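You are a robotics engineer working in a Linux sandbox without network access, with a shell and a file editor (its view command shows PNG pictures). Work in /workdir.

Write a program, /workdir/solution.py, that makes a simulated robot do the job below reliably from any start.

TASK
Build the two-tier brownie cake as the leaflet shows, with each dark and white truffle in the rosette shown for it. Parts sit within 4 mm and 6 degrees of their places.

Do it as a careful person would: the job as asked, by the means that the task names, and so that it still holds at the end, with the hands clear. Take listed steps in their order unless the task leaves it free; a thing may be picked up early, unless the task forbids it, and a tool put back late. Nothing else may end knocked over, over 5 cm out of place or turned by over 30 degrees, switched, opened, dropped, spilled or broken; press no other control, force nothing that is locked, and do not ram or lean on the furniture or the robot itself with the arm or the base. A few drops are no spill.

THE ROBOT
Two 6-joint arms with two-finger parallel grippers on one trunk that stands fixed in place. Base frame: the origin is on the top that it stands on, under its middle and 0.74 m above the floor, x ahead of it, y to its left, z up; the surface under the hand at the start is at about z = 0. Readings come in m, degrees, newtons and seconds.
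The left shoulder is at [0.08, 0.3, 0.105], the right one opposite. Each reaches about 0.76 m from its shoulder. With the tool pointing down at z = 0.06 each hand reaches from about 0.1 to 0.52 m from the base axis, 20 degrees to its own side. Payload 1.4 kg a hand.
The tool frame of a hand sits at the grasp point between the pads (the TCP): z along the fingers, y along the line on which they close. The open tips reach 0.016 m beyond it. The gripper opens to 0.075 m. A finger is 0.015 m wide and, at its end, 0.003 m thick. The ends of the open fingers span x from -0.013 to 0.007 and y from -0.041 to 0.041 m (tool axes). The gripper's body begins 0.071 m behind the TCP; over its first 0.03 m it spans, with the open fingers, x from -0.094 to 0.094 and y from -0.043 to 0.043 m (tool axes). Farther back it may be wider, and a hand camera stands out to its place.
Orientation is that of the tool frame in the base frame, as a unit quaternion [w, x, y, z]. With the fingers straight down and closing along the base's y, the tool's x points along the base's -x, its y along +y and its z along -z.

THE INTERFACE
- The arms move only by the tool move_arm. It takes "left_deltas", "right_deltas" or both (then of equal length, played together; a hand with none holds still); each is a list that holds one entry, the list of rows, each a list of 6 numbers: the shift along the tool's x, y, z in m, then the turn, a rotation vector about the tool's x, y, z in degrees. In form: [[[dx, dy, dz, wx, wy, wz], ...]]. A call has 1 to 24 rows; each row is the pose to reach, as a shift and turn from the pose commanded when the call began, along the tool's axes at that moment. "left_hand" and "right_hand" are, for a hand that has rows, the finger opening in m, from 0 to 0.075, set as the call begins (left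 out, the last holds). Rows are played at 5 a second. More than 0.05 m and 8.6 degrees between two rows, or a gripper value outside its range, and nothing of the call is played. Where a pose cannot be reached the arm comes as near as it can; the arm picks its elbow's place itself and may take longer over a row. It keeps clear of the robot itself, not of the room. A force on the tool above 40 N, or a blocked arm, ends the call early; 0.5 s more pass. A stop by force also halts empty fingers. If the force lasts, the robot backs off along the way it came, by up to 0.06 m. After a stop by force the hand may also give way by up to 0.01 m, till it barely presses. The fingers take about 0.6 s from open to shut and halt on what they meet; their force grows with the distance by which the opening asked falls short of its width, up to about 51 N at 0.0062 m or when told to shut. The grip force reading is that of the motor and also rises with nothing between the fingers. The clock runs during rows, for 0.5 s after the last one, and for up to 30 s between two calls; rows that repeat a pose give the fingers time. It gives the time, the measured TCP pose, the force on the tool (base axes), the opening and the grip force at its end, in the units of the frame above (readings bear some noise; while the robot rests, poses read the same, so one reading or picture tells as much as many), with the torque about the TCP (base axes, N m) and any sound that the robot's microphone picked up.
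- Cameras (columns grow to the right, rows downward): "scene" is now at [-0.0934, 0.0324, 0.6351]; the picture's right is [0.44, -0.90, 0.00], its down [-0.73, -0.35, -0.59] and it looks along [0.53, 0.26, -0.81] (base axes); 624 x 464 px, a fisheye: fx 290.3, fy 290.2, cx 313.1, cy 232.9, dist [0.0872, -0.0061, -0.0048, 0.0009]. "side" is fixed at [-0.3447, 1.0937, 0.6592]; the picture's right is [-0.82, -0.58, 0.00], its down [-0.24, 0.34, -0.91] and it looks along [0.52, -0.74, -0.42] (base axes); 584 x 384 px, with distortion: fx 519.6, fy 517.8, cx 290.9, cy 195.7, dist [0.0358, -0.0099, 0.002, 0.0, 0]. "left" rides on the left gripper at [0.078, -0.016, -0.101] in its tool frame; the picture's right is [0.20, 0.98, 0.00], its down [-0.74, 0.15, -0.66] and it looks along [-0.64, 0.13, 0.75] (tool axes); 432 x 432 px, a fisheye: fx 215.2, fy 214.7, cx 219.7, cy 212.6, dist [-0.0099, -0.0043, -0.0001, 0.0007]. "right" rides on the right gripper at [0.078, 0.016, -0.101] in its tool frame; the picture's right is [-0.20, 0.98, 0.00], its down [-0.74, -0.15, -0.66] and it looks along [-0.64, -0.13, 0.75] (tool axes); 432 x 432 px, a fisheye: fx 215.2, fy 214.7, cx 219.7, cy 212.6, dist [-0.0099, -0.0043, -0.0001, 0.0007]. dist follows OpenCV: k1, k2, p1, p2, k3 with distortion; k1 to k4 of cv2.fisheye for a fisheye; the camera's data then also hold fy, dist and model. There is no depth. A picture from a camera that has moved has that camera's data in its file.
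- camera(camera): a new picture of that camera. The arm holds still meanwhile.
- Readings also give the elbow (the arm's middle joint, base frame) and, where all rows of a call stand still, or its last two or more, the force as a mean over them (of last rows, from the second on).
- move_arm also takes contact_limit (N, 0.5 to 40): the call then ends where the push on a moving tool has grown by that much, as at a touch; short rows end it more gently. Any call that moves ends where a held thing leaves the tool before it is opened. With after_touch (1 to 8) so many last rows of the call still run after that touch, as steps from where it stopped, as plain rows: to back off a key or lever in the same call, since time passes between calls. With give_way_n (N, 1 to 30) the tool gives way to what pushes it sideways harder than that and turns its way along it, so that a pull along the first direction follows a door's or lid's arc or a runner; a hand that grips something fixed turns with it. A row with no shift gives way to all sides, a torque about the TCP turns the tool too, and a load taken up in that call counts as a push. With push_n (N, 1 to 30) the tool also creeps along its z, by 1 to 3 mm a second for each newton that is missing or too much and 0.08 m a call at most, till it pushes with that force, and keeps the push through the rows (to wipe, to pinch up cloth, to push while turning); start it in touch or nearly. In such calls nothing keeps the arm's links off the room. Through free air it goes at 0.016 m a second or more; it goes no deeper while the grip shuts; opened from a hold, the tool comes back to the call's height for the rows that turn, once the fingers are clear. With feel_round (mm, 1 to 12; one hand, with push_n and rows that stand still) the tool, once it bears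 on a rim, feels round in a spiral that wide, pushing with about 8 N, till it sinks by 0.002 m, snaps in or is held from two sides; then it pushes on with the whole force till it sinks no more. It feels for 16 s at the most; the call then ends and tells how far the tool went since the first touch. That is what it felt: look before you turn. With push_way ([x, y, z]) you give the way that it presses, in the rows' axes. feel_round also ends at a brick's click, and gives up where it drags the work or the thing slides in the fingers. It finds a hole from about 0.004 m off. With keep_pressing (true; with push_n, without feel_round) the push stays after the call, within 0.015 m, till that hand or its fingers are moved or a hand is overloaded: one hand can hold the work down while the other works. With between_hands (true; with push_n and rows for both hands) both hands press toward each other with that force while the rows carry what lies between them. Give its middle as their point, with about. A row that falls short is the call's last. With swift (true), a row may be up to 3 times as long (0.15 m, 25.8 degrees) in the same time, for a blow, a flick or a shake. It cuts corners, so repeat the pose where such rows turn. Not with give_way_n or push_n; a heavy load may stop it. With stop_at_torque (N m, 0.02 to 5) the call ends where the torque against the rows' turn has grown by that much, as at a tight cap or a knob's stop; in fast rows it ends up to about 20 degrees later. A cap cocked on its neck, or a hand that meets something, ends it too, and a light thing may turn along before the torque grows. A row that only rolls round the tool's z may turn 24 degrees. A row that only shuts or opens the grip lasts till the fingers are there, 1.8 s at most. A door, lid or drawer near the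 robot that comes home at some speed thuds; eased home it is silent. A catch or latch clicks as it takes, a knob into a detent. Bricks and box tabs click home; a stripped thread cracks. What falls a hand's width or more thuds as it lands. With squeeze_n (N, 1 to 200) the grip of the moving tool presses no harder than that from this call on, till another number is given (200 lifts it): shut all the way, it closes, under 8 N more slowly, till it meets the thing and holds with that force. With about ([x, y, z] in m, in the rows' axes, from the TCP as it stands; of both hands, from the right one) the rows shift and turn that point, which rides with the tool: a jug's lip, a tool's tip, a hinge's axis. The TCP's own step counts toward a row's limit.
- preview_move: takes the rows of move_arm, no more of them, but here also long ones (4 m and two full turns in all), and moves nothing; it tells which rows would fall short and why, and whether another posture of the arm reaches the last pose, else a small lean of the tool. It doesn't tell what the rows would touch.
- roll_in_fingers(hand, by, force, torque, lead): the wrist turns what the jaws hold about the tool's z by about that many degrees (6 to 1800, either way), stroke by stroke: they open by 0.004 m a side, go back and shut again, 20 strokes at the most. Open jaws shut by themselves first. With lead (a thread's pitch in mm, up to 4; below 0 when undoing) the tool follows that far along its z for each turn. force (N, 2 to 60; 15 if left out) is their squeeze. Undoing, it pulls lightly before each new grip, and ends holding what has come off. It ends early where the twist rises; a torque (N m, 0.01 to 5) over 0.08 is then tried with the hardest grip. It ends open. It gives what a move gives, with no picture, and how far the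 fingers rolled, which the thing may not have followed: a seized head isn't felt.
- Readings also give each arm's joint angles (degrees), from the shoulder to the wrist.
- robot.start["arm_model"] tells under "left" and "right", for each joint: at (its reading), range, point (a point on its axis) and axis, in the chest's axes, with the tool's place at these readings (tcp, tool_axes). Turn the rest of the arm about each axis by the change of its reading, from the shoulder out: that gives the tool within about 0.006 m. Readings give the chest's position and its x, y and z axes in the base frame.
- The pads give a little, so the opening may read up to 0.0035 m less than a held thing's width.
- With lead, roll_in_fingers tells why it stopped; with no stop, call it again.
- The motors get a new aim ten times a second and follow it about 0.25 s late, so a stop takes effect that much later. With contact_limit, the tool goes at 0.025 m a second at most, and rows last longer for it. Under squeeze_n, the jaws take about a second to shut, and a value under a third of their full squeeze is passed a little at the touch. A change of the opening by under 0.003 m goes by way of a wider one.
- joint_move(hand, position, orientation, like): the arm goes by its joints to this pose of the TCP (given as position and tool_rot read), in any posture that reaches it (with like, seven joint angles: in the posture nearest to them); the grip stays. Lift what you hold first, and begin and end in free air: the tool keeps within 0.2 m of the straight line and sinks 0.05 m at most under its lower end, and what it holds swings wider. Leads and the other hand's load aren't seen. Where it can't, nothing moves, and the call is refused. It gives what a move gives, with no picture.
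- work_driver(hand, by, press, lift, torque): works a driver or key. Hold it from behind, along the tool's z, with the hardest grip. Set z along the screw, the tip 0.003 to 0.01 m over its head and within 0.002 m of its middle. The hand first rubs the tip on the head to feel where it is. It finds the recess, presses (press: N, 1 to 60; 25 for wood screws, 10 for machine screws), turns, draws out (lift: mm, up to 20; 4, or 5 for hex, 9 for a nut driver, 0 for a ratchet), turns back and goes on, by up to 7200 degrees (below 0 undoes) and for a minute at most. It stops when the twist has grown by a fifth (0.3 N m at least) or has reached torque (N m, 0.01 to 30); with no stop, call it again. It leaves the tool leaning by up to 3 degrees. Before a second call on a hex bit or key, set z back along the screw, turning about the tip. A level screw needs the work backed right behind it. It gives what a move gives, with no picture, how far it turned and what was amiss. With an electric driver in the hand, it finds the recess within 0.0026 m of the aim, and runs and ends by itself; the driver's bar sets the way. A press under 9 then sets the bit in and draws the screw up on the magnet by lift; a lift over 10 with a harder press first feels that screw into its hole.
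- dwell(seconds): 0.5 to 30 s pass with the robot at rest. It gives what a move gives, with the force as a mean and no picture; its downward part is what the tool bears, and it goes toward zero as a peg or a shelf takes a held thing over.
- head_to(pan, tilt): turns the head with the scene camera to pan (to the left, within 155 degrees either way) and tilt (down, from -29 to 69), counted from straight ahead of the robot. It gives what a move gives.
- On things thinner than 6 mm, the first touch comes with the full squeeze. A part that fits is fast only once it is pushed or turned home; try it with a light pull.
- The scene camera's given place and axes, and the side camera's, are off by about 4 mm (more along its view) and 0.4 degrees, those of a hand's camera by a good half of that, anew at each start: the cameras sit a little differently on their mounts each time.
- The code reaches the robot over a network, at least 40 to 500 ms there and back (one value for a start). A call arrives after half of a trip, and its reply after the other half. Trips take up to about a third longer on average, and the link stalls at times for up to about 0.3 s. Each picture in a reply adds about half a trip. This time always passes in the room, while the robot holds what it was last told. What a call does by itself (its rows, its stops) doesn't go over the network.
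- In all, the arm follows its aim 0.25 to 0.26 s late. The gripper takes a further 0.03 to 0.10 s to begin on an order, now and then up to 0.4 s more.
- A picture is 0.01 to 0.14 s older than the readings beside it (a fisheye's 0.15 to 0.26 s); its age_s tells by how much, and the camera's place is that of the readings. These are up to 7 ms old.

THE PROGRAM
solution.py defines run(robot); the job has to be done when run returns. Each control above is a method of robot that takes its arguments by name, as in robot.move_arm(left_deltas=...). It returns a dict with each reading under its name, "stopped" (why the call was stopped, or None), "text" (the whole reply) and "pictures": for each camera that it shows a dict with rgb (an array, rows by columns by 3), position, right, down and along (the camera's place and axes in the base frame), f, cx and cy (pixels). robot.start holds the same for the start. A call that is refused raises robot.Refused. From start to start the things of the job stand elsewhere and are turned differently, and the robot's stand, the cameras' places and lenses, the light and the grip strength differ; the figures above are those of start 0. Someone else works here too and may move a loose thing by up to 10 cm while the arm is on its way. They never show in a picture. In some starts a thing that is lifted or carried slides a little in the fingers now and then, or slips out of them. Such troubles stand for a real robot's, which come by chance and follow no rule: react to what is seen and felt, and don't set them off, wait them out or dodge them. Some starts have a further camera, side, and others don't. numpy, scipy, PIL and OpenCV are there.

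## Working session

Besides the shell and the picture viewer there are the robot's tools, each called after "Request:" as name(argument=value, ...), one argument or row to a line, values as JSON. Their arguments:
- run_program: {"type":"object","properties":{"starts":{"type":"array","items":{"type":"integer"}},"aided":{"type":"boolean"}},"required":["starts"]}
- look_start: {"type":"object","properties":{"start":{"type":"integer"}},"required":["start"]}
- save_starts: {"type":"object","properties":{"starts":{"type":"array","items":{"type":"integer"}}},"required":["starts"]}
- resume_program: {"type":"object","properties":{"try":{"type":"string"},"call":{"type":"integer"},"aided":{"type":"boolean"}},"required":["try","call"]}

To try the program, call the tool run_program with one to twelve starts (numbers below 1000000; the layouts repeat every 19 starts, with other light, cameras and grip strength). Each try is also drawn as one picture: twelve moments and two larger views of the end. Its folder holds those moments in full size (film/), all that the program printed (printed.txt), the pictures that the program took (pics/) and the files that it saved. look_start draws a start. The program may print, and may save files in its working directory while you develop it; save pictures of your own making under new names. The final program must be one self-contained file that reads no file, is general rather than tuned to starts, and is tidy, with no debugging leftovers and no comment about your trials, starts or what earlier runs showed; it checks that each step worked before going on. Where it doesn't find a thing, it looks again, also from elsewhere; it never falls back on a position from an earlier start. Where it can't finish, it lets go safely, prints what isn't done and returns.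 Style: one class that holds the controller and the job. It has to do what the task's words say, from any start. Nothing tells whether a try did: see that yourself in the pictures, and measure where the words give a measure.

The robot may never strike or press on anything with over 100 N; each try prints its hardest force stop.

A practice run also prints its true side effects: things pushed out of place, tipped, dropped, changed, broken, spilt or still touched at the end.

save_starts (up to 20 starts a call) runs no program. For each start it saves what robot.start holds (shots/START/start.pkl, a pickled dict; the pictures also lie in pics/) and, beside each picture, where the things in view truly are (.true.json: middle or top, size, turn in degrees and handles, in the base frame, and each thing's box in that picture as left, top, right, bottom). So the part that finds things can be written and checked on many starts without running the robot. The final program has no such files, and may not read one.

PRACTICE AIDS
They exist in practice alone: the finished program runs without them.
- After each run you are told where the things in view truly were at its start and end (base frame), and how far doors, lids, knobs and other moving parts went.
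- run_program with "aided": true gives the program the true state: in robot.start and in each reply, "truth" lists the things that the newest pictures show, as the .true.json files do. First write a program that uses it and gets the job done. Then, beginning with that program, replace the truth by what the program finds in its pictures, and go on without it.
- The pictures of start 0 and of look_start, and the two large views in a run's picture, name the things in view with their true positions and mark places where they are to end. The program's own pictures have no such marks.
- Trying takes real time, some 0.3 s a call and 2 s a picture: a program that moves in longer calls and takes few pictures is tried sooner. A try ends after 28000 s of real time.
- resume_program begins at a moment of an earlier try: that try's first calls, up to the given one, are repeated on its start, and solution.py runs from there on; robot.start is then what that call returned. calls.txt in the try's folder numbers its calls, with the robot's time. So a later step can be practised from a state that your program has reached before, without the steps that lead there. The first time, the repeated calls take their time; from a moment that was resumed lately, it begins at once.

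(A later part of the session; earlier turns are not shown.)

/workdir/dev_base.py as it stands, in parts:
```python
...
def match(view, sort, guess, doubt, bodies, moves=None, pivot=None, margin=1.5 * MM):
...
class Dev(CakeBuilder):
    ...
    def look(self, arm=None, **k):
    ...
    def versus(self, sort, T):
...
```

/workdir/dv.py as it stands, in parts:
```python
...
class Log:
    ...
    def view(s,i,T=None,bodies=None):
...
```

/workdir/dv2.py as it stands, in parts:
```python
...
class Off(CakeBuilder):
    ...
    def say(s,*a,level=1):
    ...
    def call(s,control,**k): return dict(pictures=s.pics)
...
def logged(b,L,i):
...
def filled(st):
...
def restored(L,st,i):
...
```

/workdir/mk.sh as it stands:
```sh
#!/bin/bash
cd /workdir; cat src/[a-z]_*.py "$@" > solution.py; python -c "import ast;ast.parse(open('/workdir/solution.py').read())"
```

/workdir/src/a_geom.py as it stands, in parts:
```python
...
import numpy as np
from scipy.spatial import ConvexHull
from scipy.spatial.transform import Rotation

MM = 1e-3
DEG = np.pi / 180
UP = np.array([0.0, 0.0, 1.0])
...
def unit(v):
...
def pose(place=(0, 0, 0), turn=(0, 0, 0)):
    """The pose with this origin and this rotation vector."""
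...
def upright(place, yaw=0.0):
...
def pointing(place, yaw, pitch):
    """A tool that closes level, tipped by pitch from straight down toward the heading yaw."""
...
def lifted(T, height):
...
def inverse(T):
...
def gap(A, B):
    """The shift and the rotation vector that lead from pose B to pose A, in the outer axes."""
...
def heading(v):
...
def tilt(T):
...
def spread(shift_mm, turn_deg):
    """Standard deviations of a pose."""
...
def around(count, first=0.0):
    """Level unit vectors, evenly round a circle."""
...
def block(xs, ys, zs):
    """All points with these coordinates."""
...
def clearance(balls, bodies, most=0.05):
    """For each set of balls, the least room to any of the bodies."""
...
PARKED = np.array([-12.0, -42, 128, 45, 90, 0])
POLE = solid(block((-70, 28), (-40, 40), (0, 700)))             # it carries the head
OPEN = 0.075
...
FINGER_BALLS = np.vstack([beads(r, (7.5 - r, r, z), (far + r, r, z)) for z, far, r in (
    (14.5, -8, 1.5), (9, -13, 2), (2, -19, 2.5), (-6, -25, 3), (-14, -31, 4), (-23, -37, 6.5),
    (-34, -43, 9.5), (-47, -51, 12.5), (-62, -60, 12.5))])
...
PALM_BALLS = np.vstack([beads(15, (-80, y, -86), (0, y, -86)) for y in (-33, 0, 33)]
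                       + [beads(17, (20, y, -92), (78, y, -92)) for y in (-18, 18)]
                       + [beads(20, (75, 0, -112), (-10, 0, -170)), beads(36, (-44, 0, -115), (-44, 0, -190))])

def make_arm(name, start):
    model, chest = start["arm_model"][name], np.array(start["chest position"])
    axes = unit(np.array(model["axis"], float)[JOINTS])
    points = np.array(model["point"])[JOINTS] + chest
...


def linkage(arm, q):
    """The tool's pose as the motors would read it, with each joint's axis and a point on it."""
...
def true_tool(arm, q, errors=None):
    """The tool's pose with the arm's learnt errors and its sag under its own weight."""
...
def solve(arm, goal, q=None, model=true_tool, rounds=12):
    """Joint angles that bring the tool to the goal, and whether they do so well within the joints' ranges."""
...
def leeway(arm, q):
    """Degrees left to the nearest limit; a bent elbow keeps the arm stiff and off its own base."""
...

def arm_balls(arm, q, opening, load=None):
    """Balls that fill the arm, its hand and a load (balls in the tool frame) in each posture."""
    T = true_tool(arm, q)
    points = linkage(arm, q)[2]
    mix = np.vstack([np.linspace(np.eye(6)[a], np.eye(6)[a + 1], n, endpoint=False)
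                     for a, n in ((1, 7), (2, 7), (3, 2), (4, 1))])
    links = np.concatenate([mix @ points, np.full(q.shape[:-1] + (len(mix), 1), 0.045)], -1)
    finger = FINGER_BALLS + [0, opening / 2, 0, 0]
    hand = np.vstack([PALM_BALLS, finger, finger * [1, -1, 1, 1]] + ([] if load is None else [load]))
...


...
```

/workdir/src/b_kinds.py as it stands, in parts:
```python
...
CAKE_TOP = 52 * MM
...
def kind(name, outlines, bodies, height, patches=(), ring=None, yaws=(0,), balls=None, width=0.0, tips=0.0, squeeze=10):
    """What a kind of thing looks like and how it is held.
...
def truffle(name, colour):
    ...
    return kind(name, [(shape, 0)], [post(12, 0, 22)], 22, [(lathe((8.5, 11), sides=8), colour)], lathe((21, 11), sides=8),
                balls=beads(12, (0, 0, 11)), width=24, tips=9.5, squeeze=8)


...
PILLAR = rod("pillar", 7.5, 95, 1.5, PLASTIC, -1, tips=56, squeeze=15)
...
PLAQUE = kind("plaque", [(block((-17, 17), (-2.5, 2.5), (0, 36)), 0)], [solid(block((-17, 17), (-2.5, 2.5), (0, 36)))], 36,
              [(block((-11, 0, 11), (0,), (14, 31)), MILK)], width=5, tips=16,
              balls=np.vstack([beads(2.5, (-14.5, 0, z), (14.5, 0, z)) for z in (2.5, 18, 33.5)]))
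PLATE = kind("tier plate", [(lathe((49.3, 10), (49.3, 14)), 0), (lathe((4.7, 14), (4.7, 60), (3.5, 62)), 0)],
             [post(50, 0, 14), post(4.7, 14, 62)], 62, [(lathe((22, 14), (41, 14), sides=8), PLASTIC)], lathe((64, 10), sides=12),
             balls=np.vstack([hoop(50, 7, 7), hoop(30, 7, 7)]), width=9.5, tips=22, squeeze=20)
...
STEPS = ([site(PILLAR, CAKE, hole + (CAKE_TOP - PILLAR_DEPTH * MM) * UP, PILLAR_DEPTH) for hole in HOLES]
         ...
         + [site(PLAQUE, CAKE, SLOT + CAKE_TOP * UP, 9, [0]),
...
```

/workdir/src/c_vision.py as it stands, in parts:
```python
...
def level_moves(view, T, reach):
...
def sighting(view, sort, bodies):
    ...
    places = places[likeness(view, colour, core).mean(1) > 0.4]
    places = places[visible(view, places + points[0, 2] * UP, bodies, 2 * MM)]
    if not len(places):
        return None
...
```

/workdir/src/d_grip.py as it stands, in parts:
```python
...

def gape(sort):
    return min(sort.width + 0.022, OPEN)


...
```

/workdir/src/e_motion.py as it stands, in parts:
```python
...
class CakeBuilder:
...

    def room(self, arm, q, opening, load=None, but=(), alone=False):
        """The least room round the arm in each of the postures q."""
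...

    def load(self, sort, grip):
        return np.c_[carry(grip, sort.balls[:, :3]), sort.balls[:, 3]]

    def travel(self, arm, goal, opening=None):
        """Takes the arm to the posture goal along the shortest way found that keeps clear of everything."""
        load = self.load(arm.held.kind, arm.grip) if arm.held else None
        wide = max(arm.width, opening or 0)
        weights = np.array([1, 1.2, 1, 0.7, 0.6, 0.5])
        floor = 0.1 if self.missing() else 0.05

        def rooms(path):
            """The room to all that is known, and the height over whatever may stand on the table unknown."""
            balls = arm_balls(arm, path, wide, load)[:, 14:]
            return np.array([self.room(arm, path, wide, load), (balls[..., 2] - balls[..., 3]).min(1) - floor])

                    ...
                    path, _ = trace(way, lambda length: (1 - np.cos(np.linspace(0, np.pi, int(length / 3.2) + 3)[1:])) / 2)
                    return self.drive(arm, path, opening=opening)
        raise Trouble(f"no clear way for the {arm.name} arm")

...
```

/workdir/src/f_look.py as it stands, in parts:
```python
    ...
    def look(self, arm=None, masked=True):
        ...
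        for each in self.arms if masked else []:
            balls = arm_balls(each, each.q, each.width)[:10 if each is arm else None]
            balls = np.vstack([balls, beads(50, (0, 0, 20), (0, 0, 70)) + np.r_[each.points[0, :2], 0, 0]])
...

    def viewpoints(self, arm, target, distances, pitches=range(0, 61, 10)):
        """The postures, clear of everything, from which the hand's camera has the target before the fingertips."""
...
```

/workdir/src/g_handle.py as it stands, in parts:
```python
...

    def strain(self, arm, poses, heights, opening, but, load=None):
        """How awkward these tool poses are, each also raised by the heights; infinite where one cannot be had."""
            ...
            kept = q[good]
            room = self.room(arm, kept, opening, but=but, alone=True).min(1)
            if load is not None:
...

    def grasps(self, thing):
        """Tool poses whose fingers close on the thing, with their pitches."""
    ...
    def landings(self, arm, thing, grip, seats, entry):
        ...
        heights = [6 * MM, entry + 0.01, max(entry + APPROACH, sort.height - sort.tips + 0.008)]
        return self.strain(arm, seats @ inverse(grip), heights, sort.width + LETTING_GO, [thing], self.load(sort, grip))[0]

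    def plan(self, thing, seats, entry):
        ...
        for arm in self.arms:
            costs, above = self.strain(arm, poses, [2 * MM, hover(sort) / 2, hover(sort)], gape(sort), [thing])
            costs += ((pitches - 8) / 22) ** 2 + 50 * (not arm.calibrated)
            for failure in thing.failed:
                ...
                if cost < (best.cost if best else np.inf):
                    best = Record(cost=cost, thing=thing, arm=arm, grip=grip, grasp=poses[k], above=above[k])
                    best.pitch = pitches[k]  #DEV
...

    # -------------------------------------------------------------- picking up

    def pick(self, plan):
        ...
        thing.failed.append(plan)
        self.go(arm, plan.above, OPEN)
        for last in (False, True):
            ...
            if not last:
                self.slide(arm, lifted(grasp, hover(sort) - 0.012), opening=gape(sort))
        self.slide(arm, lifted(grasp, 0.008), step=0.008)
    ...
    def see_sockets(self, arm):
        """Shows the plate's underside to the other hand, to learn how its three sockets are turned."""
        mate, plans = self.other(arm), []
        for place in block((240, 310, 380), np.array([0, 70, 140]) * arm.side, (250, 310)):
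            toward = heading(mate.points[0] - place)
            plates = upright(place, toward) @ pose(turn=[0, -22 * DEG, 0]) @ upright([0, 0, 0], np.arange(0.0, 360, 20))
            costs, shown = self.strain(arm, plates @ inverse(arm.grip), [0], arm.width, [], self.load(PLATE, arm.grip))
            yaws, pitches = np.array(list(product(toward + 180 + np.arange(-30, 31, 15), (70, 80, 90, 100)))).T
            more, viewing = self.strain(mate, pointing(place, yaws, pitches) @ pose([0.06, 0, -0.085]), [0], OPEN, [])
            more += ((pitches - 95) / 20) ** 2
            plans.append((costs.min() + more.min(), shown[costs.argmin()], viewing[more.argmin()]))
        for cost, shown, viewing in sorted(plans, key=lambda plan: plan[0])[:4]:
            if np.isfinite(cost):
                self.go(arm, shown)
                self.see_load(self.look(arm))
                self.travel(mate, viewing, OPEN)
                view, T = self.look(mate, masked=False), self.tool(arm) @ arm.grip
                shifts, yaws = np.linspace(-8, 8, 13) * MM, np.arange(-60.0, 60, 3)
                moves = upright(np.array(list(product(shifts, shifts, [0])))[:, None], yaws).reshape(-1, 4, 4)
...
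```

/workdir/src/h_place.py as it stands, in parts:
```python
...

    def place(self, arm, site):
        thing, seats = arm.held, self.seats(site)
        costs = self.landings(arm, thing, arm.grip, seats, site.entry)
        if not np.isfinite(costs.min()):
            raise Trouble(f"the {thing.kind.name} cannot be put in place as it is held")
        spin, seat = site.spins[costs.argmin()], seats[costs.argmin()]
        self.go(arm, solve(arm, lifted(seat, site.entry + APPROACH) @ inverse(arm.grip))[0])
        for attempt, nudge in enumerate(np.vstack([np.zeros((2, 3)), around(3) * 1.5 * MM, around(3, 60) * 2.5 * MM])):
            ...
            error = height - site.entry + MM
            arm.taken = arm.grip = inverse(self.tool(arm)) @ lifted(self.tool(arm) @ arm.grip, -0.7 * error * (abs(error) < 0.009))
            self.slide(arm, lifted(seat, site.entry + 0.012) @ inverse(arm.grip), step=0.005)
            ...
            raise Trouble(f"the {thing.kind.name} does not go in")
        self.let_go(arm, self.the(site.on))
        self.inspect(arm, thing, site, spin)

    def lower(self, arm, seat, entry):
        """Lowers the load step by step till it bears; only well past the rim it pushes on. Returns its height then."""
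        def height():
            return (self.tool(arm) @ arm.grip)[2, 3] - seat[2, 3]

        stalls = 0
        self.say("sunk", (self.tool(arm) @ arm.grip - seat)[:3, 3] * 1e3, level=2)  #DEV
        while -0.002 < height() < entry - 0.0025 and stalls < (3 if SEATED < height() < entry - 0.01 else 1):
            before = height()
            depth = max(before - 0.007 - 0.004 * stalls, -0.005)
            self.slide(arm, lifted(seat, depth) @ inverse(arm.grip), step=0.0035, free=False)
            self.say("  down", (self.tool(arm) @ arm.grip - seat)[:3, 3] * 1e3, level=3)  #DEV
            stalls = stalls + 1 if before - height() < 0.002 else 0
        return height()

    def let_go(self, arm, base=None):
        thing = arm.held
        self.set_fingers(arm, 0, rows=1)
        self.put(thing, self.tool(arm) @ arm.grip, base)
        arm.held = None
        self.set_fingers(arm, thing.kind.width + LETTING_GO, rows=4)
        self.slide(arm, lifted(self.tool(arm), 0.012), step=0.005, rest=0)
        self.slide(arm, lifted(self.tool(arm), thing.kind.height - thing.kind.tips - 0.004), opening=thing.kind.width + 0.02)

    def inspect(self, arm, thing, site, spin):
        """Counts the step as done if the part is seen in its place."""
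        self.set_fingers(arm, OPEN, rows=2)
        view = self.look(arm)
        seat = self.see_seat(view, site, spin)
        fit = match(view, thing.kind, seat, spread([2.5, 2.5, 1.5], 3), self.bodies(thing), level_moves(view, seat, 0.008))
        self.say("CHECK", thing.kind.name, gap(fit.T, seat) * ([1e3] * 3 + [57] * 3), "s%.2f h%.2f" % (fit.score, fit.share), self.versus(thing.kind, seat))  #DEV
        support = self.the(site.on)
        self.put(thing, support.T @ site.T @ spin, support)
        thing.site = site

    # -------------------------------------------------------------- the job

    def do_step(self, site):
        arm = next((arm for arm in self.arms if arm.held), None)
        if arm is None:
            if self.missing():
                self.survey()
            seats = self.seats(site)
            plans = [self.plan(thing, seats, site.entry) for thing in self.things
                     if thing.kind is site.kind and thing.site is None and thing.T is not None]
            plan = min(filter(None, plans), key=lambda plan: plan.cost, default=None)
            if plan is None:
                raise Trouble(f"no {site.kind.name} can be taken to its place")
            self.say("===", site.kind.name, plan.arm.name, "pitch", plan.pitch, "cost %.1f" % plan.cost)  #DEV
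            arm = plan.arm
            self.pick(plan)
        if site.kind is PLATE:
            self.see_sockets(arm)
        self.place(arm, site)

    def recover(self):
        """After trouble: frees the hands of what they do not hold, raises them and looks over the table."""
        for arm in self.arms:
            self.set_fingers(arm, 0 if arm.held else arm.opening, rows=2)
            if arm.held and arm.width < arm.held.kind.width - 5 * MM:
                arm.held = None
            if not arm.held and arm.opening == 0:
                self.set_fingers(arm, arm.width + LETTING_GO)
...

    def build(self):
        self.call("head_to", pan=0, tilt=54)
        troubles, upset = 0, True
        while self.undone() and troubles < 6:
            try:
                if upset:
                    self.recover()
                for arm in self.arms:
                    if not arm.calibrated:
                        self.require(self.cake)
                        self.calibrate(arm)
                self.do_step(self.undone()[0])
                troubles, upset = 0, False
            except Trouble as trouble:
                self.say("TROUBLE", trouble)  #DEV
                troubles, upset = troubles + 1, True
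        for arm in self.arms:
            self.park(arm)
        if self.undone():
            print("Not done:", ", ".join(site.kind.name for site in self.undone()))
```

View /workdir/v/m.png

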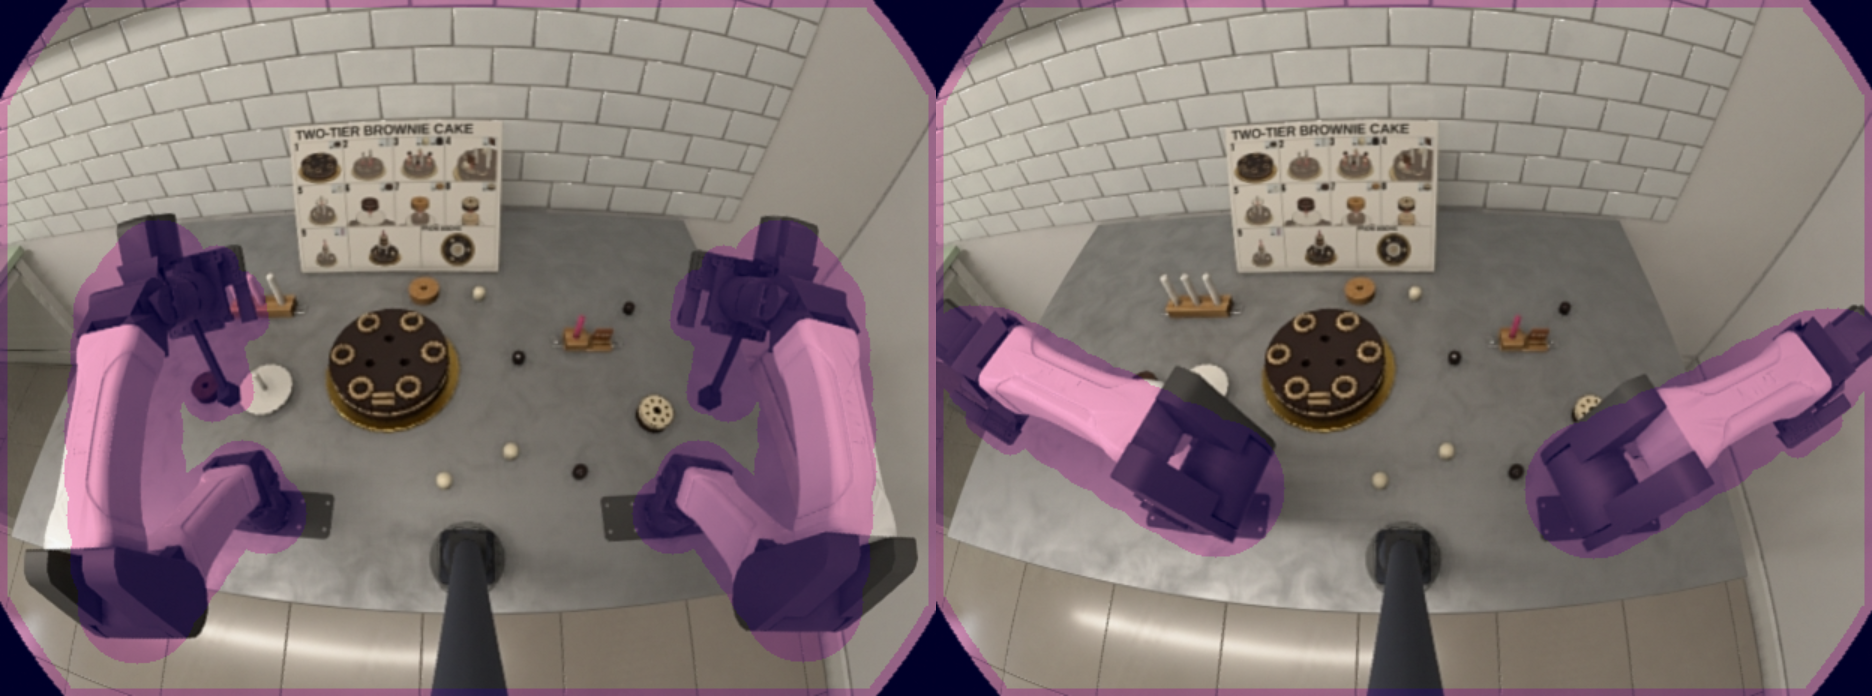

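```bash
cd /workdir && cat > t22.py <<'EOF'
from dv2 import *
np.set_printoptions(linewidth=200, suppress=True, precision=3)
L=Log(16,41); b=restored(L,41,244); a=b.arms[0]
T,ax,P=linkage(a,np.array([0,0,90.,0,90,0])); print(P,T[:3,3]); print(a.limits)
for i in (244,247,250,263,276,279):
    b=restored(L,41,i); A=arm_balls(b.arms[0],b.arms[0].q,OPEN); B=arm_balls(b.arms[1],b.arms[1].q,OPEN)
    D=np.linalg.norm(A[:,None,:3]-B[:,:3],axis=-1)-A[:,3:]-B[:,3]; k=np.unravel_index(D.argmin(),D.shape); print(i,D.min().round(3),k,A[k[0]],B[k[1]],b.arms[0].q.round(),b.arms[1].q.round(),b.tool(b.arms[0])[:3,3])
print(len(PALM_BALLS),len(FINGER_BALLS)); print(PALM_BALLS*1e3)
EOF
python t22.py; ./sd 16 39 2 228 248 | grep -v " lu "
```

```text
[[0.06  0.3   0.064]
 [0.08  0.3   0.105]
 [0.08  0.3   0.369]
 [0.325 0.3   0.429]
 [0.399 0.3   0.468]
 [0.434 0.3   0.429]] [0.565 0.3   0.385]
[[-148.  173.]
 [ -88.  118.]
 [   2.  175.]
 [ -88.   88.]
 [   2.  178.]
 [-118.  118.]]
244 0.019 (np.int64(102), np.int64(0)) [ 0.13  -0.262  0.111  0.002] [ 0.079 -0.304  0.105  0.045] [81. 40. 55. 43. 95.  3.] [-12. -43. 128.  45.  89.  -0.] [ 0.164 -0.239  0.119]
247 0.019 (np.int64(16), np.int64(13)) [ 0.137 -0.208  0.344  0.045] [ 0.103 -0.309  0.366  0.045] [81. 40. 49. 47. 95.  3.] [-12. -43. 128.  45.  89.  -0.] [ 0.164 -0.24   0.144]
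250 0.02 (np.int64(16), np.int64(13)) [ 0.136 -0.205  0.357  0.045] [ 0.104 -0.309  0.366  0.045] [81. 40. 46. 49. 95.  3.] [-12. -43. 128.  45.  89.  -0.] [ 0.164 -0.24   0.157]
263 0.012 (np.int64(24), np.int64(47)) [ 0.166 -0.257  0.191  0.015] [ 0.164 -0.3    0.185  0.017] [ 78.  47.  50.  48.  78. -26.] [-13. -43. 128.  45.  90.  -0.] [ 0.171 -0.235  0.076]
276 -0.0 (np.int64(17), np.int64(46)) [ 0.172 -0.27   0.196  0.015] [ 0.174 -0.301  0.194  0.017] [ 83.  49.  45.  54. 111.  31.] [-12. -43. 129.  45.  90.   0.] [ 0.179 -0.23   0.081]
279 0.001 (np.int64(17), np.int64(46)) [ 0.173 -0.267  0.202  0.015] [ 0.174 -0.3    0.195  0.017] [ 82.  52.  36.  64. 111.  31.] [-12. -44. 129.  45.  90.   1.] [ 0.18  -0.22   0.089]
42 43
[[ -80.     -33.     -86.      15.   ]
 [ -66.667  -33.     -86.      15.   ]
 [ -53.333  -33.     -86.      15.   ]
 [ -40.     -33.     -86.      15.   ]
 [ -26.667  -33.     -86.      15.   ]
 [ -13.333  -33.     -86.      15.   ]
 [   0.     -33.     -86.      15.   ]
 [ -80.       0.     -86.      15.   ]
 [ -66.667    0.     -86.      15.   ]
 [ -53.333    0.     -86.      15.   ]
 [ -40.       0.     -86.      15.   ]
 [ -26.667    0.     -86.      15.   ]
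 [ -13.333    0.     -86.      15.   ]
 [   0.       0.     -86.      15.   ]
 [ -80.      33.     -86.      15.   ]
 [ -66.667   33.     -86.      15.   ]
 [ -53.333   33.     -86.      15.   ]
 [ -40.      33.     -86.      15.   ]
 [ -26.667   33.     -86.      15.   ]
 [ -13.333   33.     -86.      15.   ]
 [   0.      33.     -86.      15.   ]
 [  20.     -18.     -92.      17.   ]
 [  34.5    -18.     -92.      17.   ]
 [  49.     -18.     -92.      17.   ]
 [  63.5    -18.     -92.      17.   ]
 [  78.     -18.     -92.      17.   ]
 [  20.      18.     -92.      17.   ]
 [  34.5     18.     -92.      17.   ]
 [  49.      18.     -92.      17.   ]
 [  63.5     18.     -92.      17.   ]
 [  78.      18.     -92.      17.   ]
 [ -10.       0.    -170.      20.   ]
 [   4.167    0.    -160.333   20.   ]
 [  18.333    0.    -150.667   20.   ]
 [  32.5      0.    -141.      20.   ]
 [  46.667    0.    -131.333   20.   ]
 [  60.833    0.    -121.667   20.   ]
 [  75.       0.    -112.      20.   ]
 [ -44.       0.    -190.      36.   ]
 [ -44.       0.    -165.      36.   ]
 [ -44.       0.    -140.      36.   ]
 [ -44.       0.    -115.      36.   ]]
[228] === white truffle left pitch 24.0 cost 7.3
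[232] see white truffle [0.9 -0.4 0.1 0 -0 -0] s1.00 h0.55 chi 2
[234] see white truffle [0.6 -0.3 0.1 0 -0 -0] s0.95 h0.52 chi 1
[238] at grasp [0.1 -0.7 -2.1 0 0.2 0]
[244] load [1.5 -0.2 2 -0 -0.6 -0] s0.95 h0.64 w22.7 TRUE [-4 -0 0] tilt 0 yaw 115.0
[244] load [0.1 -0.4 -1 -0.2 -0 -0] s0.59 h0.71 w22.7 TRUE [-3 -1 3] tilt 0 yaw 115.0
[244] see cake [-0.4 -0.1 -0.3 -0.2 0.1 -0.1] s0.82 h0.50 chi 9
[246] load [1.5 -0.3 1.7 -0 -0.7 -0] s0.93 h0.64 w22.7 TRUE [-4 -0 -0] tilt 2 yaw 115.0
[246] load [0.1 -0.2 -6.7 -0.1 -0 -0] s0.48 h0.50 w22.7 TRUE [-3 -1 8] tilt 2 yaw 115.0
[246] see cake [-0.1 -0.1 0 -0.1 0.1 -0] s0.75 h0.45 chi 6
[247] sunk [0.9 -0.5 4]
[248] seat [1.2 -0.6 3.6]
```

```bash
cd /workdir && cat > ed.py <<'EOF'
def sub(f,a,b,n=1):
    f='/workdir/src/'+[x for x in __import__('os').listdir('/workdir/src') if x.startswith(f+'_')][0]
    s=open(f).read(); assert a in s,(f,a); open(f,'w').write(s.replace(a,b,n))
def cut(f,a,z,b):
    f='/workdir/src/'+[x for x in __import__('os').listdir('/workdir/src') if x.startswith(f+'_')][0]
    s=open(f).read(); i=s.index(a); j=s.index(z,i+1) if z else len(s); open(f,'w').write(s[:i]+b+s[j:])
EOF
python - <<'EOF'
from ed import *
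sub('a','from scipy.spatial import ConvexHull\n','from scipy.spatial import ConvexHull\nfrom scipy.spatial.distance import cdist\n')
cut('a','def arm_balls','    finger = FINGER_BALLS','''def arm_balls(arm, q, opening, load=None):
    """Balls that fill the arm, its hand and a load (balls in the tool frame) in each posture."""
    T = true_tool(arm, q)
    _, axes, points = linkage(arm, q)
    forearm = unit(points[..., 3, :] - points[..., 2, :])
    points[..., 0, :] = points[..., 2, :] + 0.058 * np.cross(forearm, axes[..., 2, :]) + 0.014 * forearm
    links = np.concatenate([LINKS @ points, np.full(q.shape[:-1] + (len(LINKS), 1), 0.045)], -1)
''')
sub('a','''

def make_arm''','''# The arm's balls lie between its joints 1 to 5; point 0 stands for the corner of the elbow's housing.
LINKS = np.vstack([np.linspace(np.eye(6)[a], np.eye(6)[b], count, endpoint=False)
                   for a, b, count in ((1, 2, 7), (2, 0, 1), (0, 3, 6), (3, 4, 2), (4, 5, 1))])
ELBOW, WRIST, PALM = 7, 14, len(LINKS)      # where these begin among the balls


def make_arm''')
cut('e','    def room(','    def load(','''    def room(self, arm, q, opening, load=None, but=(), later=False):
        """The least room round the arm in each of the postures q; later, the other arm will be parked."""
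        balls = arm_balls(arm, q, opening, load)
        room = np.minimum(clearance(balls, self.bodies(arm.held, *but) + [POLE]),
                          (balls[..., 2] - balls[..., 3])[..., 2:].min(-1))
        trunk = np.concatenate([balls[..., :ELBOW, :3], balls[..., :1, :3] * [0, 0, 0.5] + arm.points[0] * [1, 1, 0]], -2)
        palm = balls[..., PALM:PALM + len(PALM_BALLS), None, :]
        folded = np.linalg.norm(palm[..., :3] - trunk[..., None, :, :], axis=-1) - palm[..., 3]
        mate = arm_balls(self.other(arm), PARKED if later else self.other(arm).q, OPEN)
        mate, own = mate[mate[:, 3] > 0.012], balls[..., np.r_[:PALM, PALM:balls.shape[-2]:3], :]
        apart = (cdist(own[..., :3].reshape(-1, 3), mate[:, :3]) - mate[:, 3]).min(1).reshape(own.shape[:-1]) - own[..., 3]
        return np.min([room, 4 * (folded.min((-1, -2)) - 0.056), apart.min(-1) - (0.04 if later else 0.025)], 0)

''')
sub('e','arm_balls(arm, path, wide, load)[:, 14:]','arm_balls(arm, path, wide, load)[:, WRIST:]')
sub('f','alone=True','later=True')
sub('f','[:10 if each is arm else None]','[:ELBOW + 3 if each is arm else None]')
sub('c','''    places = places[visible(view, places + points[0, 2] * UP, bodies, 2 * MM)]
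''','''    middles = places + points[0, 2] * UP
    behind = middles + unit(middles - view.T[:3, 3]) * (0 if large else 0.02)
    places = places[visible(view, behind, bodies, 2 * MM)]
''')
sub('b','tips=9.5','tips=10')
cut('g','    def strain(','    def grasps(','''    def strain(self, arm, poses, heights, opening, but, load=None, shut=None):
        """How awkward these tool poses are, each also raised by the heights; infinite where one cannot be had.

        The load must be clear at the last height, and the fingers, when shut to that width, at the first.
        """
        stack = np.stack([lifted(poses, height) for height in heights], 1)
        q, good = solve(arm, stack)
        good = good.all(1)
        cost = np.full(len(poses), np.inf)
        if good.any():
            kept = q[good]
            room = self.room(arm, kept, opening, but=but, later=True).min(1)
            if load is not None:
                room = np.minimum(room, self.room(arm, kept[:, -1], opening, load, but, later=True))
            if shut is not None:
                room = np.minimum(room, self.room(arm, kept[:, 0], shut, but=but, later=True))
            reach = np.linalg.norm(poses[good, :2, 3] - arm.points[0, :2], axis=1)
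            cost[good] = ((kept[:, 0, 5] / 70) ** 2 + ((kept[:, 0, 4] - 90) / 30) ** 2 + (reach / 0.48) ** 4
                          + (10 - leeway(arm, kept).min(1)).clip(0) / 4 + (12 - room / MM).clip(0) / 3
                          + np.where(room > 2 * MM, 0, np.inf) + np.where(leeway(arm, kept).min(1) > 1.5, 0, np.inf))
        return cost, q[:, -1]

''')
sub('g','''        return self.strain(arm, seats @ inverse(grip), heights, sort.width + LETTING_GO, [thing], self.load(sort, grip))[0]''',
'''        return self.strain(arm, seats @ inverse(grip), heights, sort.width + LETTING_GO, [thing],
                           self.load(sort, grip), sort.width)[0]''')
sub('g','''gape(sort), [thing])
            costs +=''','''gape(sort), [thing], shut=sort.width)
            costs +=''')
cut('g','        mate, plans = self.other(arm), []','        for cost, shown, viewing in sorted','''        mate, plans = self.other(arm), []
        for place in block((240, 310), np.array([0, 70, 140]) * arm.side, (200, 230, 260)):
            toward = heading(mate.points[0] - place)
            yaws, pitches = np.array(list(product(toward + 180 + np.arange(-45, 46, 15), (80, 90, 100)))).T
            tools = pointing(place, yaws, pitches) @ pose([0.05, 0, -0.085])
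            more, viewing = self.strain(mate, tools, [0], OPEN, [])
            more += ((pitches - 95) / 20) ** 2
            ways, leans, spins = np.array(list(product(toward + np.arange(-75, 76, 25), (15, 28), range(0, 360, 30)))).T
            plates = upright(place, ways) @ pose(turn=np.outer(leans, [0, -DEG, 0])) @ upright([0, 0, 0], spins)
            costs, shown = self.strain(arm, plates @ inverse(arm.grip), [0], arm.width, [], self.load(PLATE, arm.grip))
            slant = np.arccos(plates[:, :3, 2] @ unit(place - (tools @ mate.mount)[:, :3, 3]).T) / DEG
            total = costs[:, None] + more + ((slant - 45).clip(0) / 7) ** 2
            k, m = np.unravel_index(total.argmin(), total.shape)
            self.say("  show", place * 1e3, total[k, m].round(1), slant[k, m].round(), level=3)  #DEV
            plans.append((total[k, m], shown[k], viewing[m]))
''')
EOF
cat > t22.py <<'EOF'
from dv2 import *
import time
np.set_printoptions(linewidth=200, suppress=True, precision=1)
for st,i in((39,391),(44,347),(47,331)):
    L=Log(16,st); b=restored(L,st,i); b.level=3; b.arms[1].mount=[v['mount'] for v in L.views.values() if v['arm']=='right'][0]
    def go(*a): raise Trouble
    b.go=go; t=time.time()
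    try: b.see_sockets(b.arms[0])
    except Trouble: print(time.time()-t)
L=Log(16,39); ims=[]
for i in (10,13):
    b=restored(L,39,i); v=logged(b,L,i); im=v.rgb.copy(); im[v.blind>0]=im[v.blind>0]*[1,.7,.7]+[0,0,40]; ims.append(im)
save('m',grid(ims,2))
EOF
python t22.py
```

```text
  show [240.   0. 200.] inf 52.0
  show [240.   0. 230.] inf 52.0
  show [240.   0. 260.] 6.2 48.0
  show [240.  70. 200.] inf 52.0
  show [240.  70. 230.] 6.1 41.0
  show [240.  70. 260.] 3.7 42.0
  show [240. 140. 200.] 4.8 41.0
  show [240. 140. 230.] 3.4 46.0
  show [240. 140. 260.] 2.2 46.0
  show [310.   0. 200.] inf 52.0
  show [310.   0. 230.] 7.6 41.0
  show [310.   0. 260.] 4.8 46.0
  show [310.  70. 200.] 6.4 41.0
  show [310.  70. 230.] 5.1 41.0
  show [310.  70. 260.] 3.2 46.0
  show [310. 140. 200.] 3.8 46.0
  show [310. 140. 230.] 2.5 46.0
  show [310. 140. 260.] 2.5 46.0
0.7873802185058594
  show [240.   0. 200.] inf 52.0
  show [240.   0. 230.] inf 52.0
  show [240.   0. 260.] 5.9 48.0
  show [240.  70. 200.] inf 52.0
  show [240.  70. 230.] 6.5 41.0
  show [240.  70. 260.] 3.3 43.0
  show [240. 140. 200.] 4.7 41.0
  show [240. 140. 230.] 3.3 46.0
  show [240. 140. 260.] 2.2 46.0
  show [310.   0. 200.] inf 52.0
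  show [310.   0. 230.] inf 52.0
  show [310.   0. 260.] 4.8 46.0
  show [310.  70. 200.] 6.3 41.0
  show [310.  70. 230.] 5.1 48.0
  show [310.  70. 260.] 3.1 46.0
  show [310. 140. 200.] 3.7 46.0
  show [310. 140. 230.] 2.6 46.0
  show [310. 140. 260.] 2.6 46.0
0.8360137939453125
  show [240.   0. 200.] inf 52.0
  show [240.   0. 230.] inf 52.0
  show [240.   0. 260.] inf 52.0
  show [240.  70. 200.] inf 52.0
  show [240.  70. 230.] 6.1 41.0
  show [240.  70. 260.] 3.4 42.0
  show [240. 140. 200.] inf 52.0
  show [240. 140. 230.] 3.2 46.0
  show [240. 140. 260.] 2.1 46.0
  show [310.   0. 200.] inf 52.0
  show [310.   0. 230.] 7.5 41.0
  show [310.   0. 260.] 4.7 46.0
  show [310.  70. 200.] 6.0 41.0
  show [310.  70. 230.] 5.0 41.0
  show [310.  70. 260.] 3.0 46.0
  show [310. 140. 200.] 4.0 48.0
  show [310. 140. 230.] 2.5 46.0
  show [310. 140. 260.] 2.5 46.0
0.8776895999908447
```

View /workdir/v/m.png

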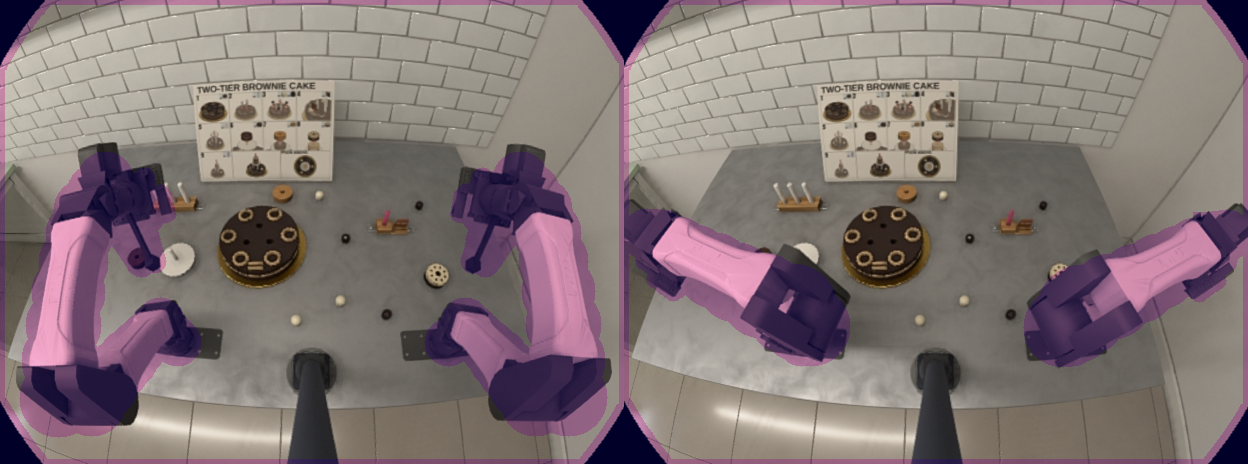

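```bash
cd /workdir && python - <<'EOF'
from ed import *
sub('g','(200, 230, 260))','(230, 260, 290))')
sub('e','''        wide = max(arm.width, opening or 0)
''','''        wider = opening is not None and opening > arm.opening
        wide = arm.width
''')
sub('e','''                    return self.drive(arm, path, opening=opening)
''','''                    self.drive(arm, path, opening=None if wider else opening)
                    if wider:
                        self.play(arm, [arm.aim] * 2, opening)
                    return
''')
sub('e','''        """Takes the arm to the posture goal along the shortest way found that keeps clear of everything."""''',
'''        """Takes the arm to the posture goal along the shortest way found that keeps clear; the fingers widen only there."""''')
sub('e','''        wide = arm.width
''','')
sub('e','path, wide, load','path, arm.width, load',2)
sub('g','self.go(arm, plan.above, OPEN)','self.go(arm, plan.above, gape(sort))')
sub('g','hover(sort) - 0.012), opening=gape(sort))','hover(sort) - 0.012))')
sub('g','''best = Record(cost=cost, thing=thing, arm=arm, grip=grip, grasp=poses[k], above=above[k])''',
'''best = Record(cost=cost, thing=thing, seats=seats, arm=arm, grip=grip, grasp=poses[k], above=above[k])''')
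sub('g','''    # -------------------------------------------------------------- picking up
''','''    def free_spots(self, thing, near):
        """Poses in which the thing can be left on the table, with room for the fingers: for each spot all its turns."""
        places = table_points(0.045, (0.16, 0.5), (-0.45, 0.46))
        size = np.linalg.norm(thing.kind.balls[:, :2], axis=1).max() + thing.kind.balls[0, 3]
        balls = np.c_[places + 0.01 * UP, np.full(len(places), size)]
        places = places[clearance(balls[:, None], self.bodies(thing)) > 0.035]
        detours = np.linalg.norm(places - [0.3, 0, 0], axis=1) + 0.5 * np.linalg.norm(places - near, axis=1)
        return upright(places[np.argsort(detours)[:16], None], np.arange(0.0, 360, 20))

    def relay(self, thing, seats, entry):
        """The first of two moves by way of the table, for a thing that no grasp takes easily to its seats; or None."""
        best = None
        for turns in self.free_spots(thing, thing.T[:3, 3]):
            for spots in turns[::2, None] if thing.kind is PLAQUE else [turns]:
                second = self.plan(Record(kind=thing.kind, T=spots[0], failed=[]), seats, entry)
                first = second and (not best or second.cost < best.cost) and self.plan(thing, spots, 0)
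                if first:
                    first.cost = max(first.cost, second.cost)
                    best = easiest([best, first])
            if best and best.cost < AWKWARD / 2:
                break
        return best

    # -------------------------------------------------------------- picking up
''')
sub('d','''

def gape''','''AWKWARD = 9.0           # a move that costs more is rather made in two


def easiest(plans):
    return min(filter(None, plans), key=lambda plan: plan.cost, default=None)


def gape''')
cut('h','    def place(','        spin, seat = site.spins','''    def place(self, arm, site):
        thing, seats = arm.held, self.seats(site)
        costs = self.landings(arm, thing, arm.grip, seats, site.entry)
        if not np.isfinite(costs.min()):
            self.set_down(arm)
            raise Trouble(f"the {thing.kind.name} cannot be put in place as it was held")
''')
sub('h','-0.7 * error * (abs(error) < 0.009))','-0.7 * error * (0.003 < abs(error) < 0.009))')
sub('h','''        self.let_go(arm, self.the(site.on))
''','''        self.let_go(arm, self.the(site.on).T @ site.T @ spin, self.the(site.on))
''')
cut('h','    def lower(','    # -------------------------------------------------------------- the job','''    def lower(self, arm, seat, entry):
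        """Lowers the load step by step till it bears, and wiggles it if it sticks past the rim. Returns its height then."""
        def height():
            return (self.tool(arm) @ arm.grip)[2, 3] - seat[2, 3]

        stalls = 0
        self.say("sunk", (self.tool(arm) @ arm.grip - seat)[:3, 3] * 1e3, level=2)  #DEV
        while -0.002 < height() < entry - 0.0015 and stalls < (2 if height() > 0.0025 else 1):
            before = height()
            goal = lifted(seat, max(before - 0.007, -0.005)) @ inverse(arm.grip)
            if stalls:
                self.say("  wiggle", height() * 1e3)  #DEV
                circle = pose(np.vstack([around(8)] * 2) * 2 * MM) @ goal
                self.drive(arm, solve(arm, circle, arm.q)[0], rest=0)
            self.slide(arm, goal, step=0.0035, free=False)
            self.say("  down", (self.tool(arm) @ arm.grip - seat)[:3, 3] * 1e3, level=3)  #DEV
            stalls = stalls + 1 if before - height() < 0.002 else 0
        return height()

    def set_down(self, arm, spots=None):
        """Leaves the held thing in the handiest of these poses on the table, or on any free spot."""
        thing = arm.held
        spots = self.free_spots(thing, self.tool(arm)[:3, 3]).reshape(-1, 4, 4) if spots is None else spots
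        costs = self.landings(arm, thing, arm.grip, spots, 0)
        if not np.isfinite(costs).any():
            raise Trouble(f"there is no place for the {thing.kind.name} on the table")
        spot = spots[costs.argmin()]
        self.go(arm, solve(arm, lifted(spot, 2 * APPROACH) @ inverse(arm.grip))[0])
        view = self.look(arm)
        self.see_load(view)
        self.review(view)
        if not np.isfinite(self.landings(arm, thing, arm.grip, spot[None], 0)[0]):
            raise Trouble(f"the place for the {thing.kind.name} is no longer free")
        for height in (0.015, 0.007):
            self.slide(arm, lifted(spot, height) @ inverse(arm.grip), step=0.006)
        if self.lower(arm, spot, APPROACH) > 2 * SEATED:
            raise Trouble(f"the {thing.kind.name} does not come down on the table")
        self.let_go(arm, spot)

    def let_go(self, arm, T, base=None):
        thing = arm.held
        self.set_fingers(arm, 0, rows=1)
        self.put(thing, T, base)
        arm.held = None
        self.set_fingers(arm, thing.kind.width + LETTING_GO, rows=4)
        self.slide(arm, lifted(self.tool(arm), 0.012), step=0.005, rest=0)
        self.slide(arm, lifted(self.tool(arm), thing.kind.height - thing.kind.tips))

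    def inspect(self, arm, thing, site, spin):
        """Counts the step as done if the part is seen in its place, from here or else from another side."""
        sort, support, fits = thing.kind, thing.base, []
        for turn in (None, 50, -50):
            if turn is not None:
                self.face(arm, thing.T[:3, 3] + sort.height * UP, turn, 20, 0.06)
            view = self.look(arm)
            seat = self.see_seat(view, site, spin)
            fit = match(view, sort, seat, spread([2.5, 2.5, 1.5], 3), self.bodies(thing), level_moves(view, seat, 0.008))
            self.say("CHECK", thing.kind.name, gap(fit.T, seat) * ([1e3] * 3 + [57] * 3), "s%.2f h%.2f" % (fit.score, fit.share), self.versus(thing.kind, seat))  #DEV
            if fit.score > (0.75 if sort is PILLAR else 0.5) and fit.share > 0.2:
                if np.linalg.norm(gap(fit.T, seat)[:3]) < 4 * MM and tilt(fit.T) < 5:
                    thing.site = site
                    return
                fits.append(support.T @ site.T @ spin @ inverse(seat) @ fit.T)
        self.put(thing, *((fits[-1], support) if fits else (None,)))
        raise Trouble(f"the {sort.name} is not in its place")

''')
cut('h','    def do_step','    def recover','''    def do_step(self, site):
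        """Fetches a part for the site and puts it there, or at least brings it nearer."""
        arm = next((arm for arm in self.arms if arm.held), None)
        if arm is None:
            if any(thing.kind is site.kind for thing in self.missing()):
                self.survey()
            seats = self.seats(site)
            parts = [thing for thing in self.things if thing.kind is site.kind and thing.site is None and thing.T is not None]
            plan = easiest(self.plan(thing, seats, site.entry) for thing in parts)
            if plan is None or plan.cost > AWKWARD:
                first = easiest(self.relay(thing, seats, site.entry) for thing in parts)
                if first and (plan is None or first.cost < plan.cost - 2):
                    self.say("=== RELAY", site.kind.name, first.arm.name, "pitch", first.pitch, "cost %.1f" % first.cost, first.seats[0, :2, 3] * 1e3)  #DEV
                    self.pick(first)
                    return self.set_down(first.arm, first.seats)
            if plan is None:
                raise Trouble(f"no {site.kind.name} can be taken to its place")
            self.say("===", site.kind.name, plan.arm.name, "pitch", plan.pitch, "cost %.1f" % plan.cost)  #DEV
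            arm = plan.arm
            self.pick(plan)
        if site.kind is PLATE:
            self.see_sockets(arm)
        self.place(arm, site)

''')
cut('h','    def build',None,'''    def build(self):
        self.call("head_to", pan=0, tilt=54)
        tries, upset = 0, True
        while self.undone() and tries < 10:
            site = self.undone()[0]
            try:
                if upset:
                    self.recover()
                for arm in self.arms:
                    if not arm.calibrated:
                        self.require(self.cake)
                        self.calibrate(arm)
                    if arm.held and tries % 4 == 3:
                        self.set_down(arm)
                self.do_step(site)
                upset = False
            except Trouble as trouble:
                self.say("TROUBLE", trouble)  #DEV
                upset = True
            tries = tries + 1 if any(site is one for one in self.undone()) else 0
        self.finish()

    def finish(self):
        """Leaves what is still held on the table, takes the hands away and tells what is not done."""
        for arm, _ in product(self.arms, range(3)):
            try:
                if arm.held:
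                    self.set_down(arm)
                self.park(arm)
            except Trouble as trouble:
                print("While clearing away:", trouble)
        if self.undone():
            print("Not done:", ", ".join(site.kind.name for site in self.undone()))
''')
cut('f','    def viewpoints',None,'''    def face(self, arm, target, turn, pitch, distance):
        """Brings the hand's camera, clear of everything, to see the target before the fingertips, nearly as wished."""
        wishes = np.array(list(product(range(-90, 91, 15), range(0, 61, 10), (0.06, 0.09, 0.11, 0.13, 0.16, 0.2, 0.25, 0.32))))
        turns, pitches, distances = wishes.T
        poses = pointing(target, heading(target - arm.points[0]) + turns, pitches) @ pose(-np.outer(distances, UP) - [0.035, 0, 0])
        q, good = solve(arm, poses)
        good[good] = self.room(arm, q[good], OPEN, later=True) > (0.025 if arm.calibrated else 0.045)
        if not good.any():
            raise Trouble(f"the {arm.name} hand finds no place to look from")
        self.go(arm, q[good][(np.abs(wishes[good] - [turn, pitch, distance]) @ [0.5, 1, 400]).argmin()], OPEN)

    def calibrate(self, arm):
        """Learns the arm's errors by viewing the cake from several sides."""
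        wishes = [(0, 20, 0.12), (-60, 10, 0.11), (60, 10, 0.11), (45, 40, 0.12), (0, 0, 0.09), (-45, 40, 0.12), (0, 40, 0.2)]
        seen = 0
        for wish in wishes + wishes[:3]:
            self.face(arm, self.cake.T[:3, 3] + CAKE_TOP * UP, *wish)
            if self.see(self.look(arm), self.cake, rough=seen < 3) is None:
                self.say("cake not seen %.2f %.2f" % (self.last.score, self.last.share))  #DEV
                self.survey()
                self.require(self.cake)
            else:
                seen += 1
            if seen == len(wishes):
                break
        arm.calibrated = seen >= 3
''')
EOF
cat > t6.py <<'EOF'
from dv2 import *
import time,sys
for st in map(int,sys.argv[1:]) if sys.argv[1:] else range(19):
    b=filled(st); o=''; t0=time.time()
    for site in STEPS:
        seats=b.seats(site); C=[t for t in b.things if t.kind is site.kind and t.site is None]; K=[t for t in C if t.T is not None]
        p=easiest(b.plan(t,seats,site.entry) for t in K); t=p.thing if p else C[0]
        o+=' %s%d/%.0f'%(p.arm.name[0],p.pitch,p.cost) if p else ' NONE-'+site.kind.name[:5]+(str((t.T[:2,3]*1e3).round()) if t.T is not None else '?')
        if not p or p.cost>AWKWARD:
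            r=easiest(b.relay(t,seats,site.entry) for t in K); o+='(relay %s)'%(r and '%s%d/%.0f'%(r.arm.name[0],r.pitch,r.cost)); t=r.thing if r else t
        b.put(t,seats[0],b.the(site.on)); t.site=site
    print(st,o,round(time.time()-t0),flush=True)
EOF
./mk.sh dev_base.py; (python t6.py 0 1 2 3 4 5 6 7 8 9 > o1.txt 2>&1 & python t6.py 10 11 12 13 14 15 16 17 18 > o2.txt 2>&1; wait); cat o1.txt o2.txt
```

```text
0  l16/2 l16/2 l16/1 l8/2 l8/2 r32/7 l16/3 r24/5 r24/3 r16/4 l16/0 l16/6 r32/5 r32/6 r40/3 9
1  l16/2 l16/2 l16/1 l8/2 l16/3 l8/2 l24/4 l24/4 r16/3 r16/4 l16/0 l24/3 l16/4 r32/9(relay r0/3) r40/4 9
2  l24/2 l24/3 l32/4 l8/2 l8/2 l8/2 l8/2 l24/3 l8/3 NONE-plaqu[385. -44.](relay r12/3) l16/1 l24/4 l32/6 l24/3 l32/2 12
3  l16/2 l16/2 l16/1 r8/3 l16/4 r24/5 r24/4 l48/12(relay l48/8) r8/2 r12/4 l16/3 l32/5 r32/5 r32/4 r40/3 19
4  l16/2 l16/2 l16/1 l8/2 l8/2 l16/3 l8/3 l40/8 l24/4 r20/4 l16/1 l16/3 r40/9(relay r8/3) l24/4 l40/4 10
5  l24/2 l24/2 l24/2 l16/2 l8/3 l8/2 l16/3 l8/3 l24/4 NONE-plaqu[ 385. -144.](relay r12/3) l16/3 l40/7 l40/7 r48/8 l32/3 12
6  l8/1 l8/1 l8/0 r8/2 r24/3 r16/3 l0/4 r24/3 r32/7 r12/4 l16/5 l24/3 r24/4 r24/3 r32/4 8
7  l24/2 l24/2 l24/2 l8/2 l8/2 l16/3 l16/3 l16/3 r24/4 l28/6 l24/2 l24/3 l24/3 l24/4 l32/3 9
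8  l16/2 l16/2 l16/1 l8/2 l8/2 l16/3 l24/4 l32/6 r16/4 r20/5 l16/1 l24/4 r40/7 l24/3 l40/4 8
9  l24/3 l16/2 l24/2 r0/2 r8/2 r16/3 r16/3 r24/3 r16/3 r8/6 r24/2 r24/4 r24/4 r24/4 r32/2 9
10  l16/2 l16/2 l16/1 r16/3 l16/3 l48/12(relay r8/3) l16/4 r24/7 r16/4 r20/4 l16/5 l24/3 l32/5 l24/3 l40/4 9
11  l16/2 l16/2 l16/1 r16/3 l16/3 l40/7 l32/5 r24/7 NONE-dark [590. -60.](relay None) r20/4 l16/1 NONE-brown[181. 368.](relay l0/4) l24/3 l16/5 l40/4 21
12  l16/2 l8/1 l8/0 r8/3 r16/4 l8/3 r24/4 r24/4 r8/3 r12/3 l16/1 l16/7 l24/3 l24/4 r40/5 10
13  l16/2 l16/2 l16/1 l8/3 l16/3 l16/3 l40/7 l0/2 r16/5 r20/4 l24/2 l24/3 l24/3 r40/7 l40/4 9
14  l16/2 l16/2 l16/1 l8/2 r24/4 l24/4 l40/9 r24/4 r16/3 r16/4 l16/0 l24/4 l24/3 l24/4 r40/3 8
15  l16/2 l16/2 l16/1 l16/3 l8/2 r16/3 r16/3 l16/3 l40/11(relay r8/2) r32/12(relay r12/3) l16/1 l24/3 l24/4 r32/5 r40/4 14
16  l16/2 l16/2 l16/1 l8/2 r24/3 r24/3 l0/5 r24/3 NONE-dark [ 185. -275.](relay None) r12/4 l24/2 l24/4 r24/4 r24/3 r32/2 17
17  l16/2 l16/2 l16/1 l32/5 l8/2 r16/2 r16/3 r24/5 l40/8 NONE-plaqu[ 385. -244.](relay r4/3) l16/3 l24/3 l24/3 l24/4 r40/3 12
18  l16/2 l16/2 l16/1 r16/3 l16/3 l32/5 l8/3 r8/5 r16/2 r12/4 l24/2 l24/5 r32/4 r32/5 r32/3 9
```

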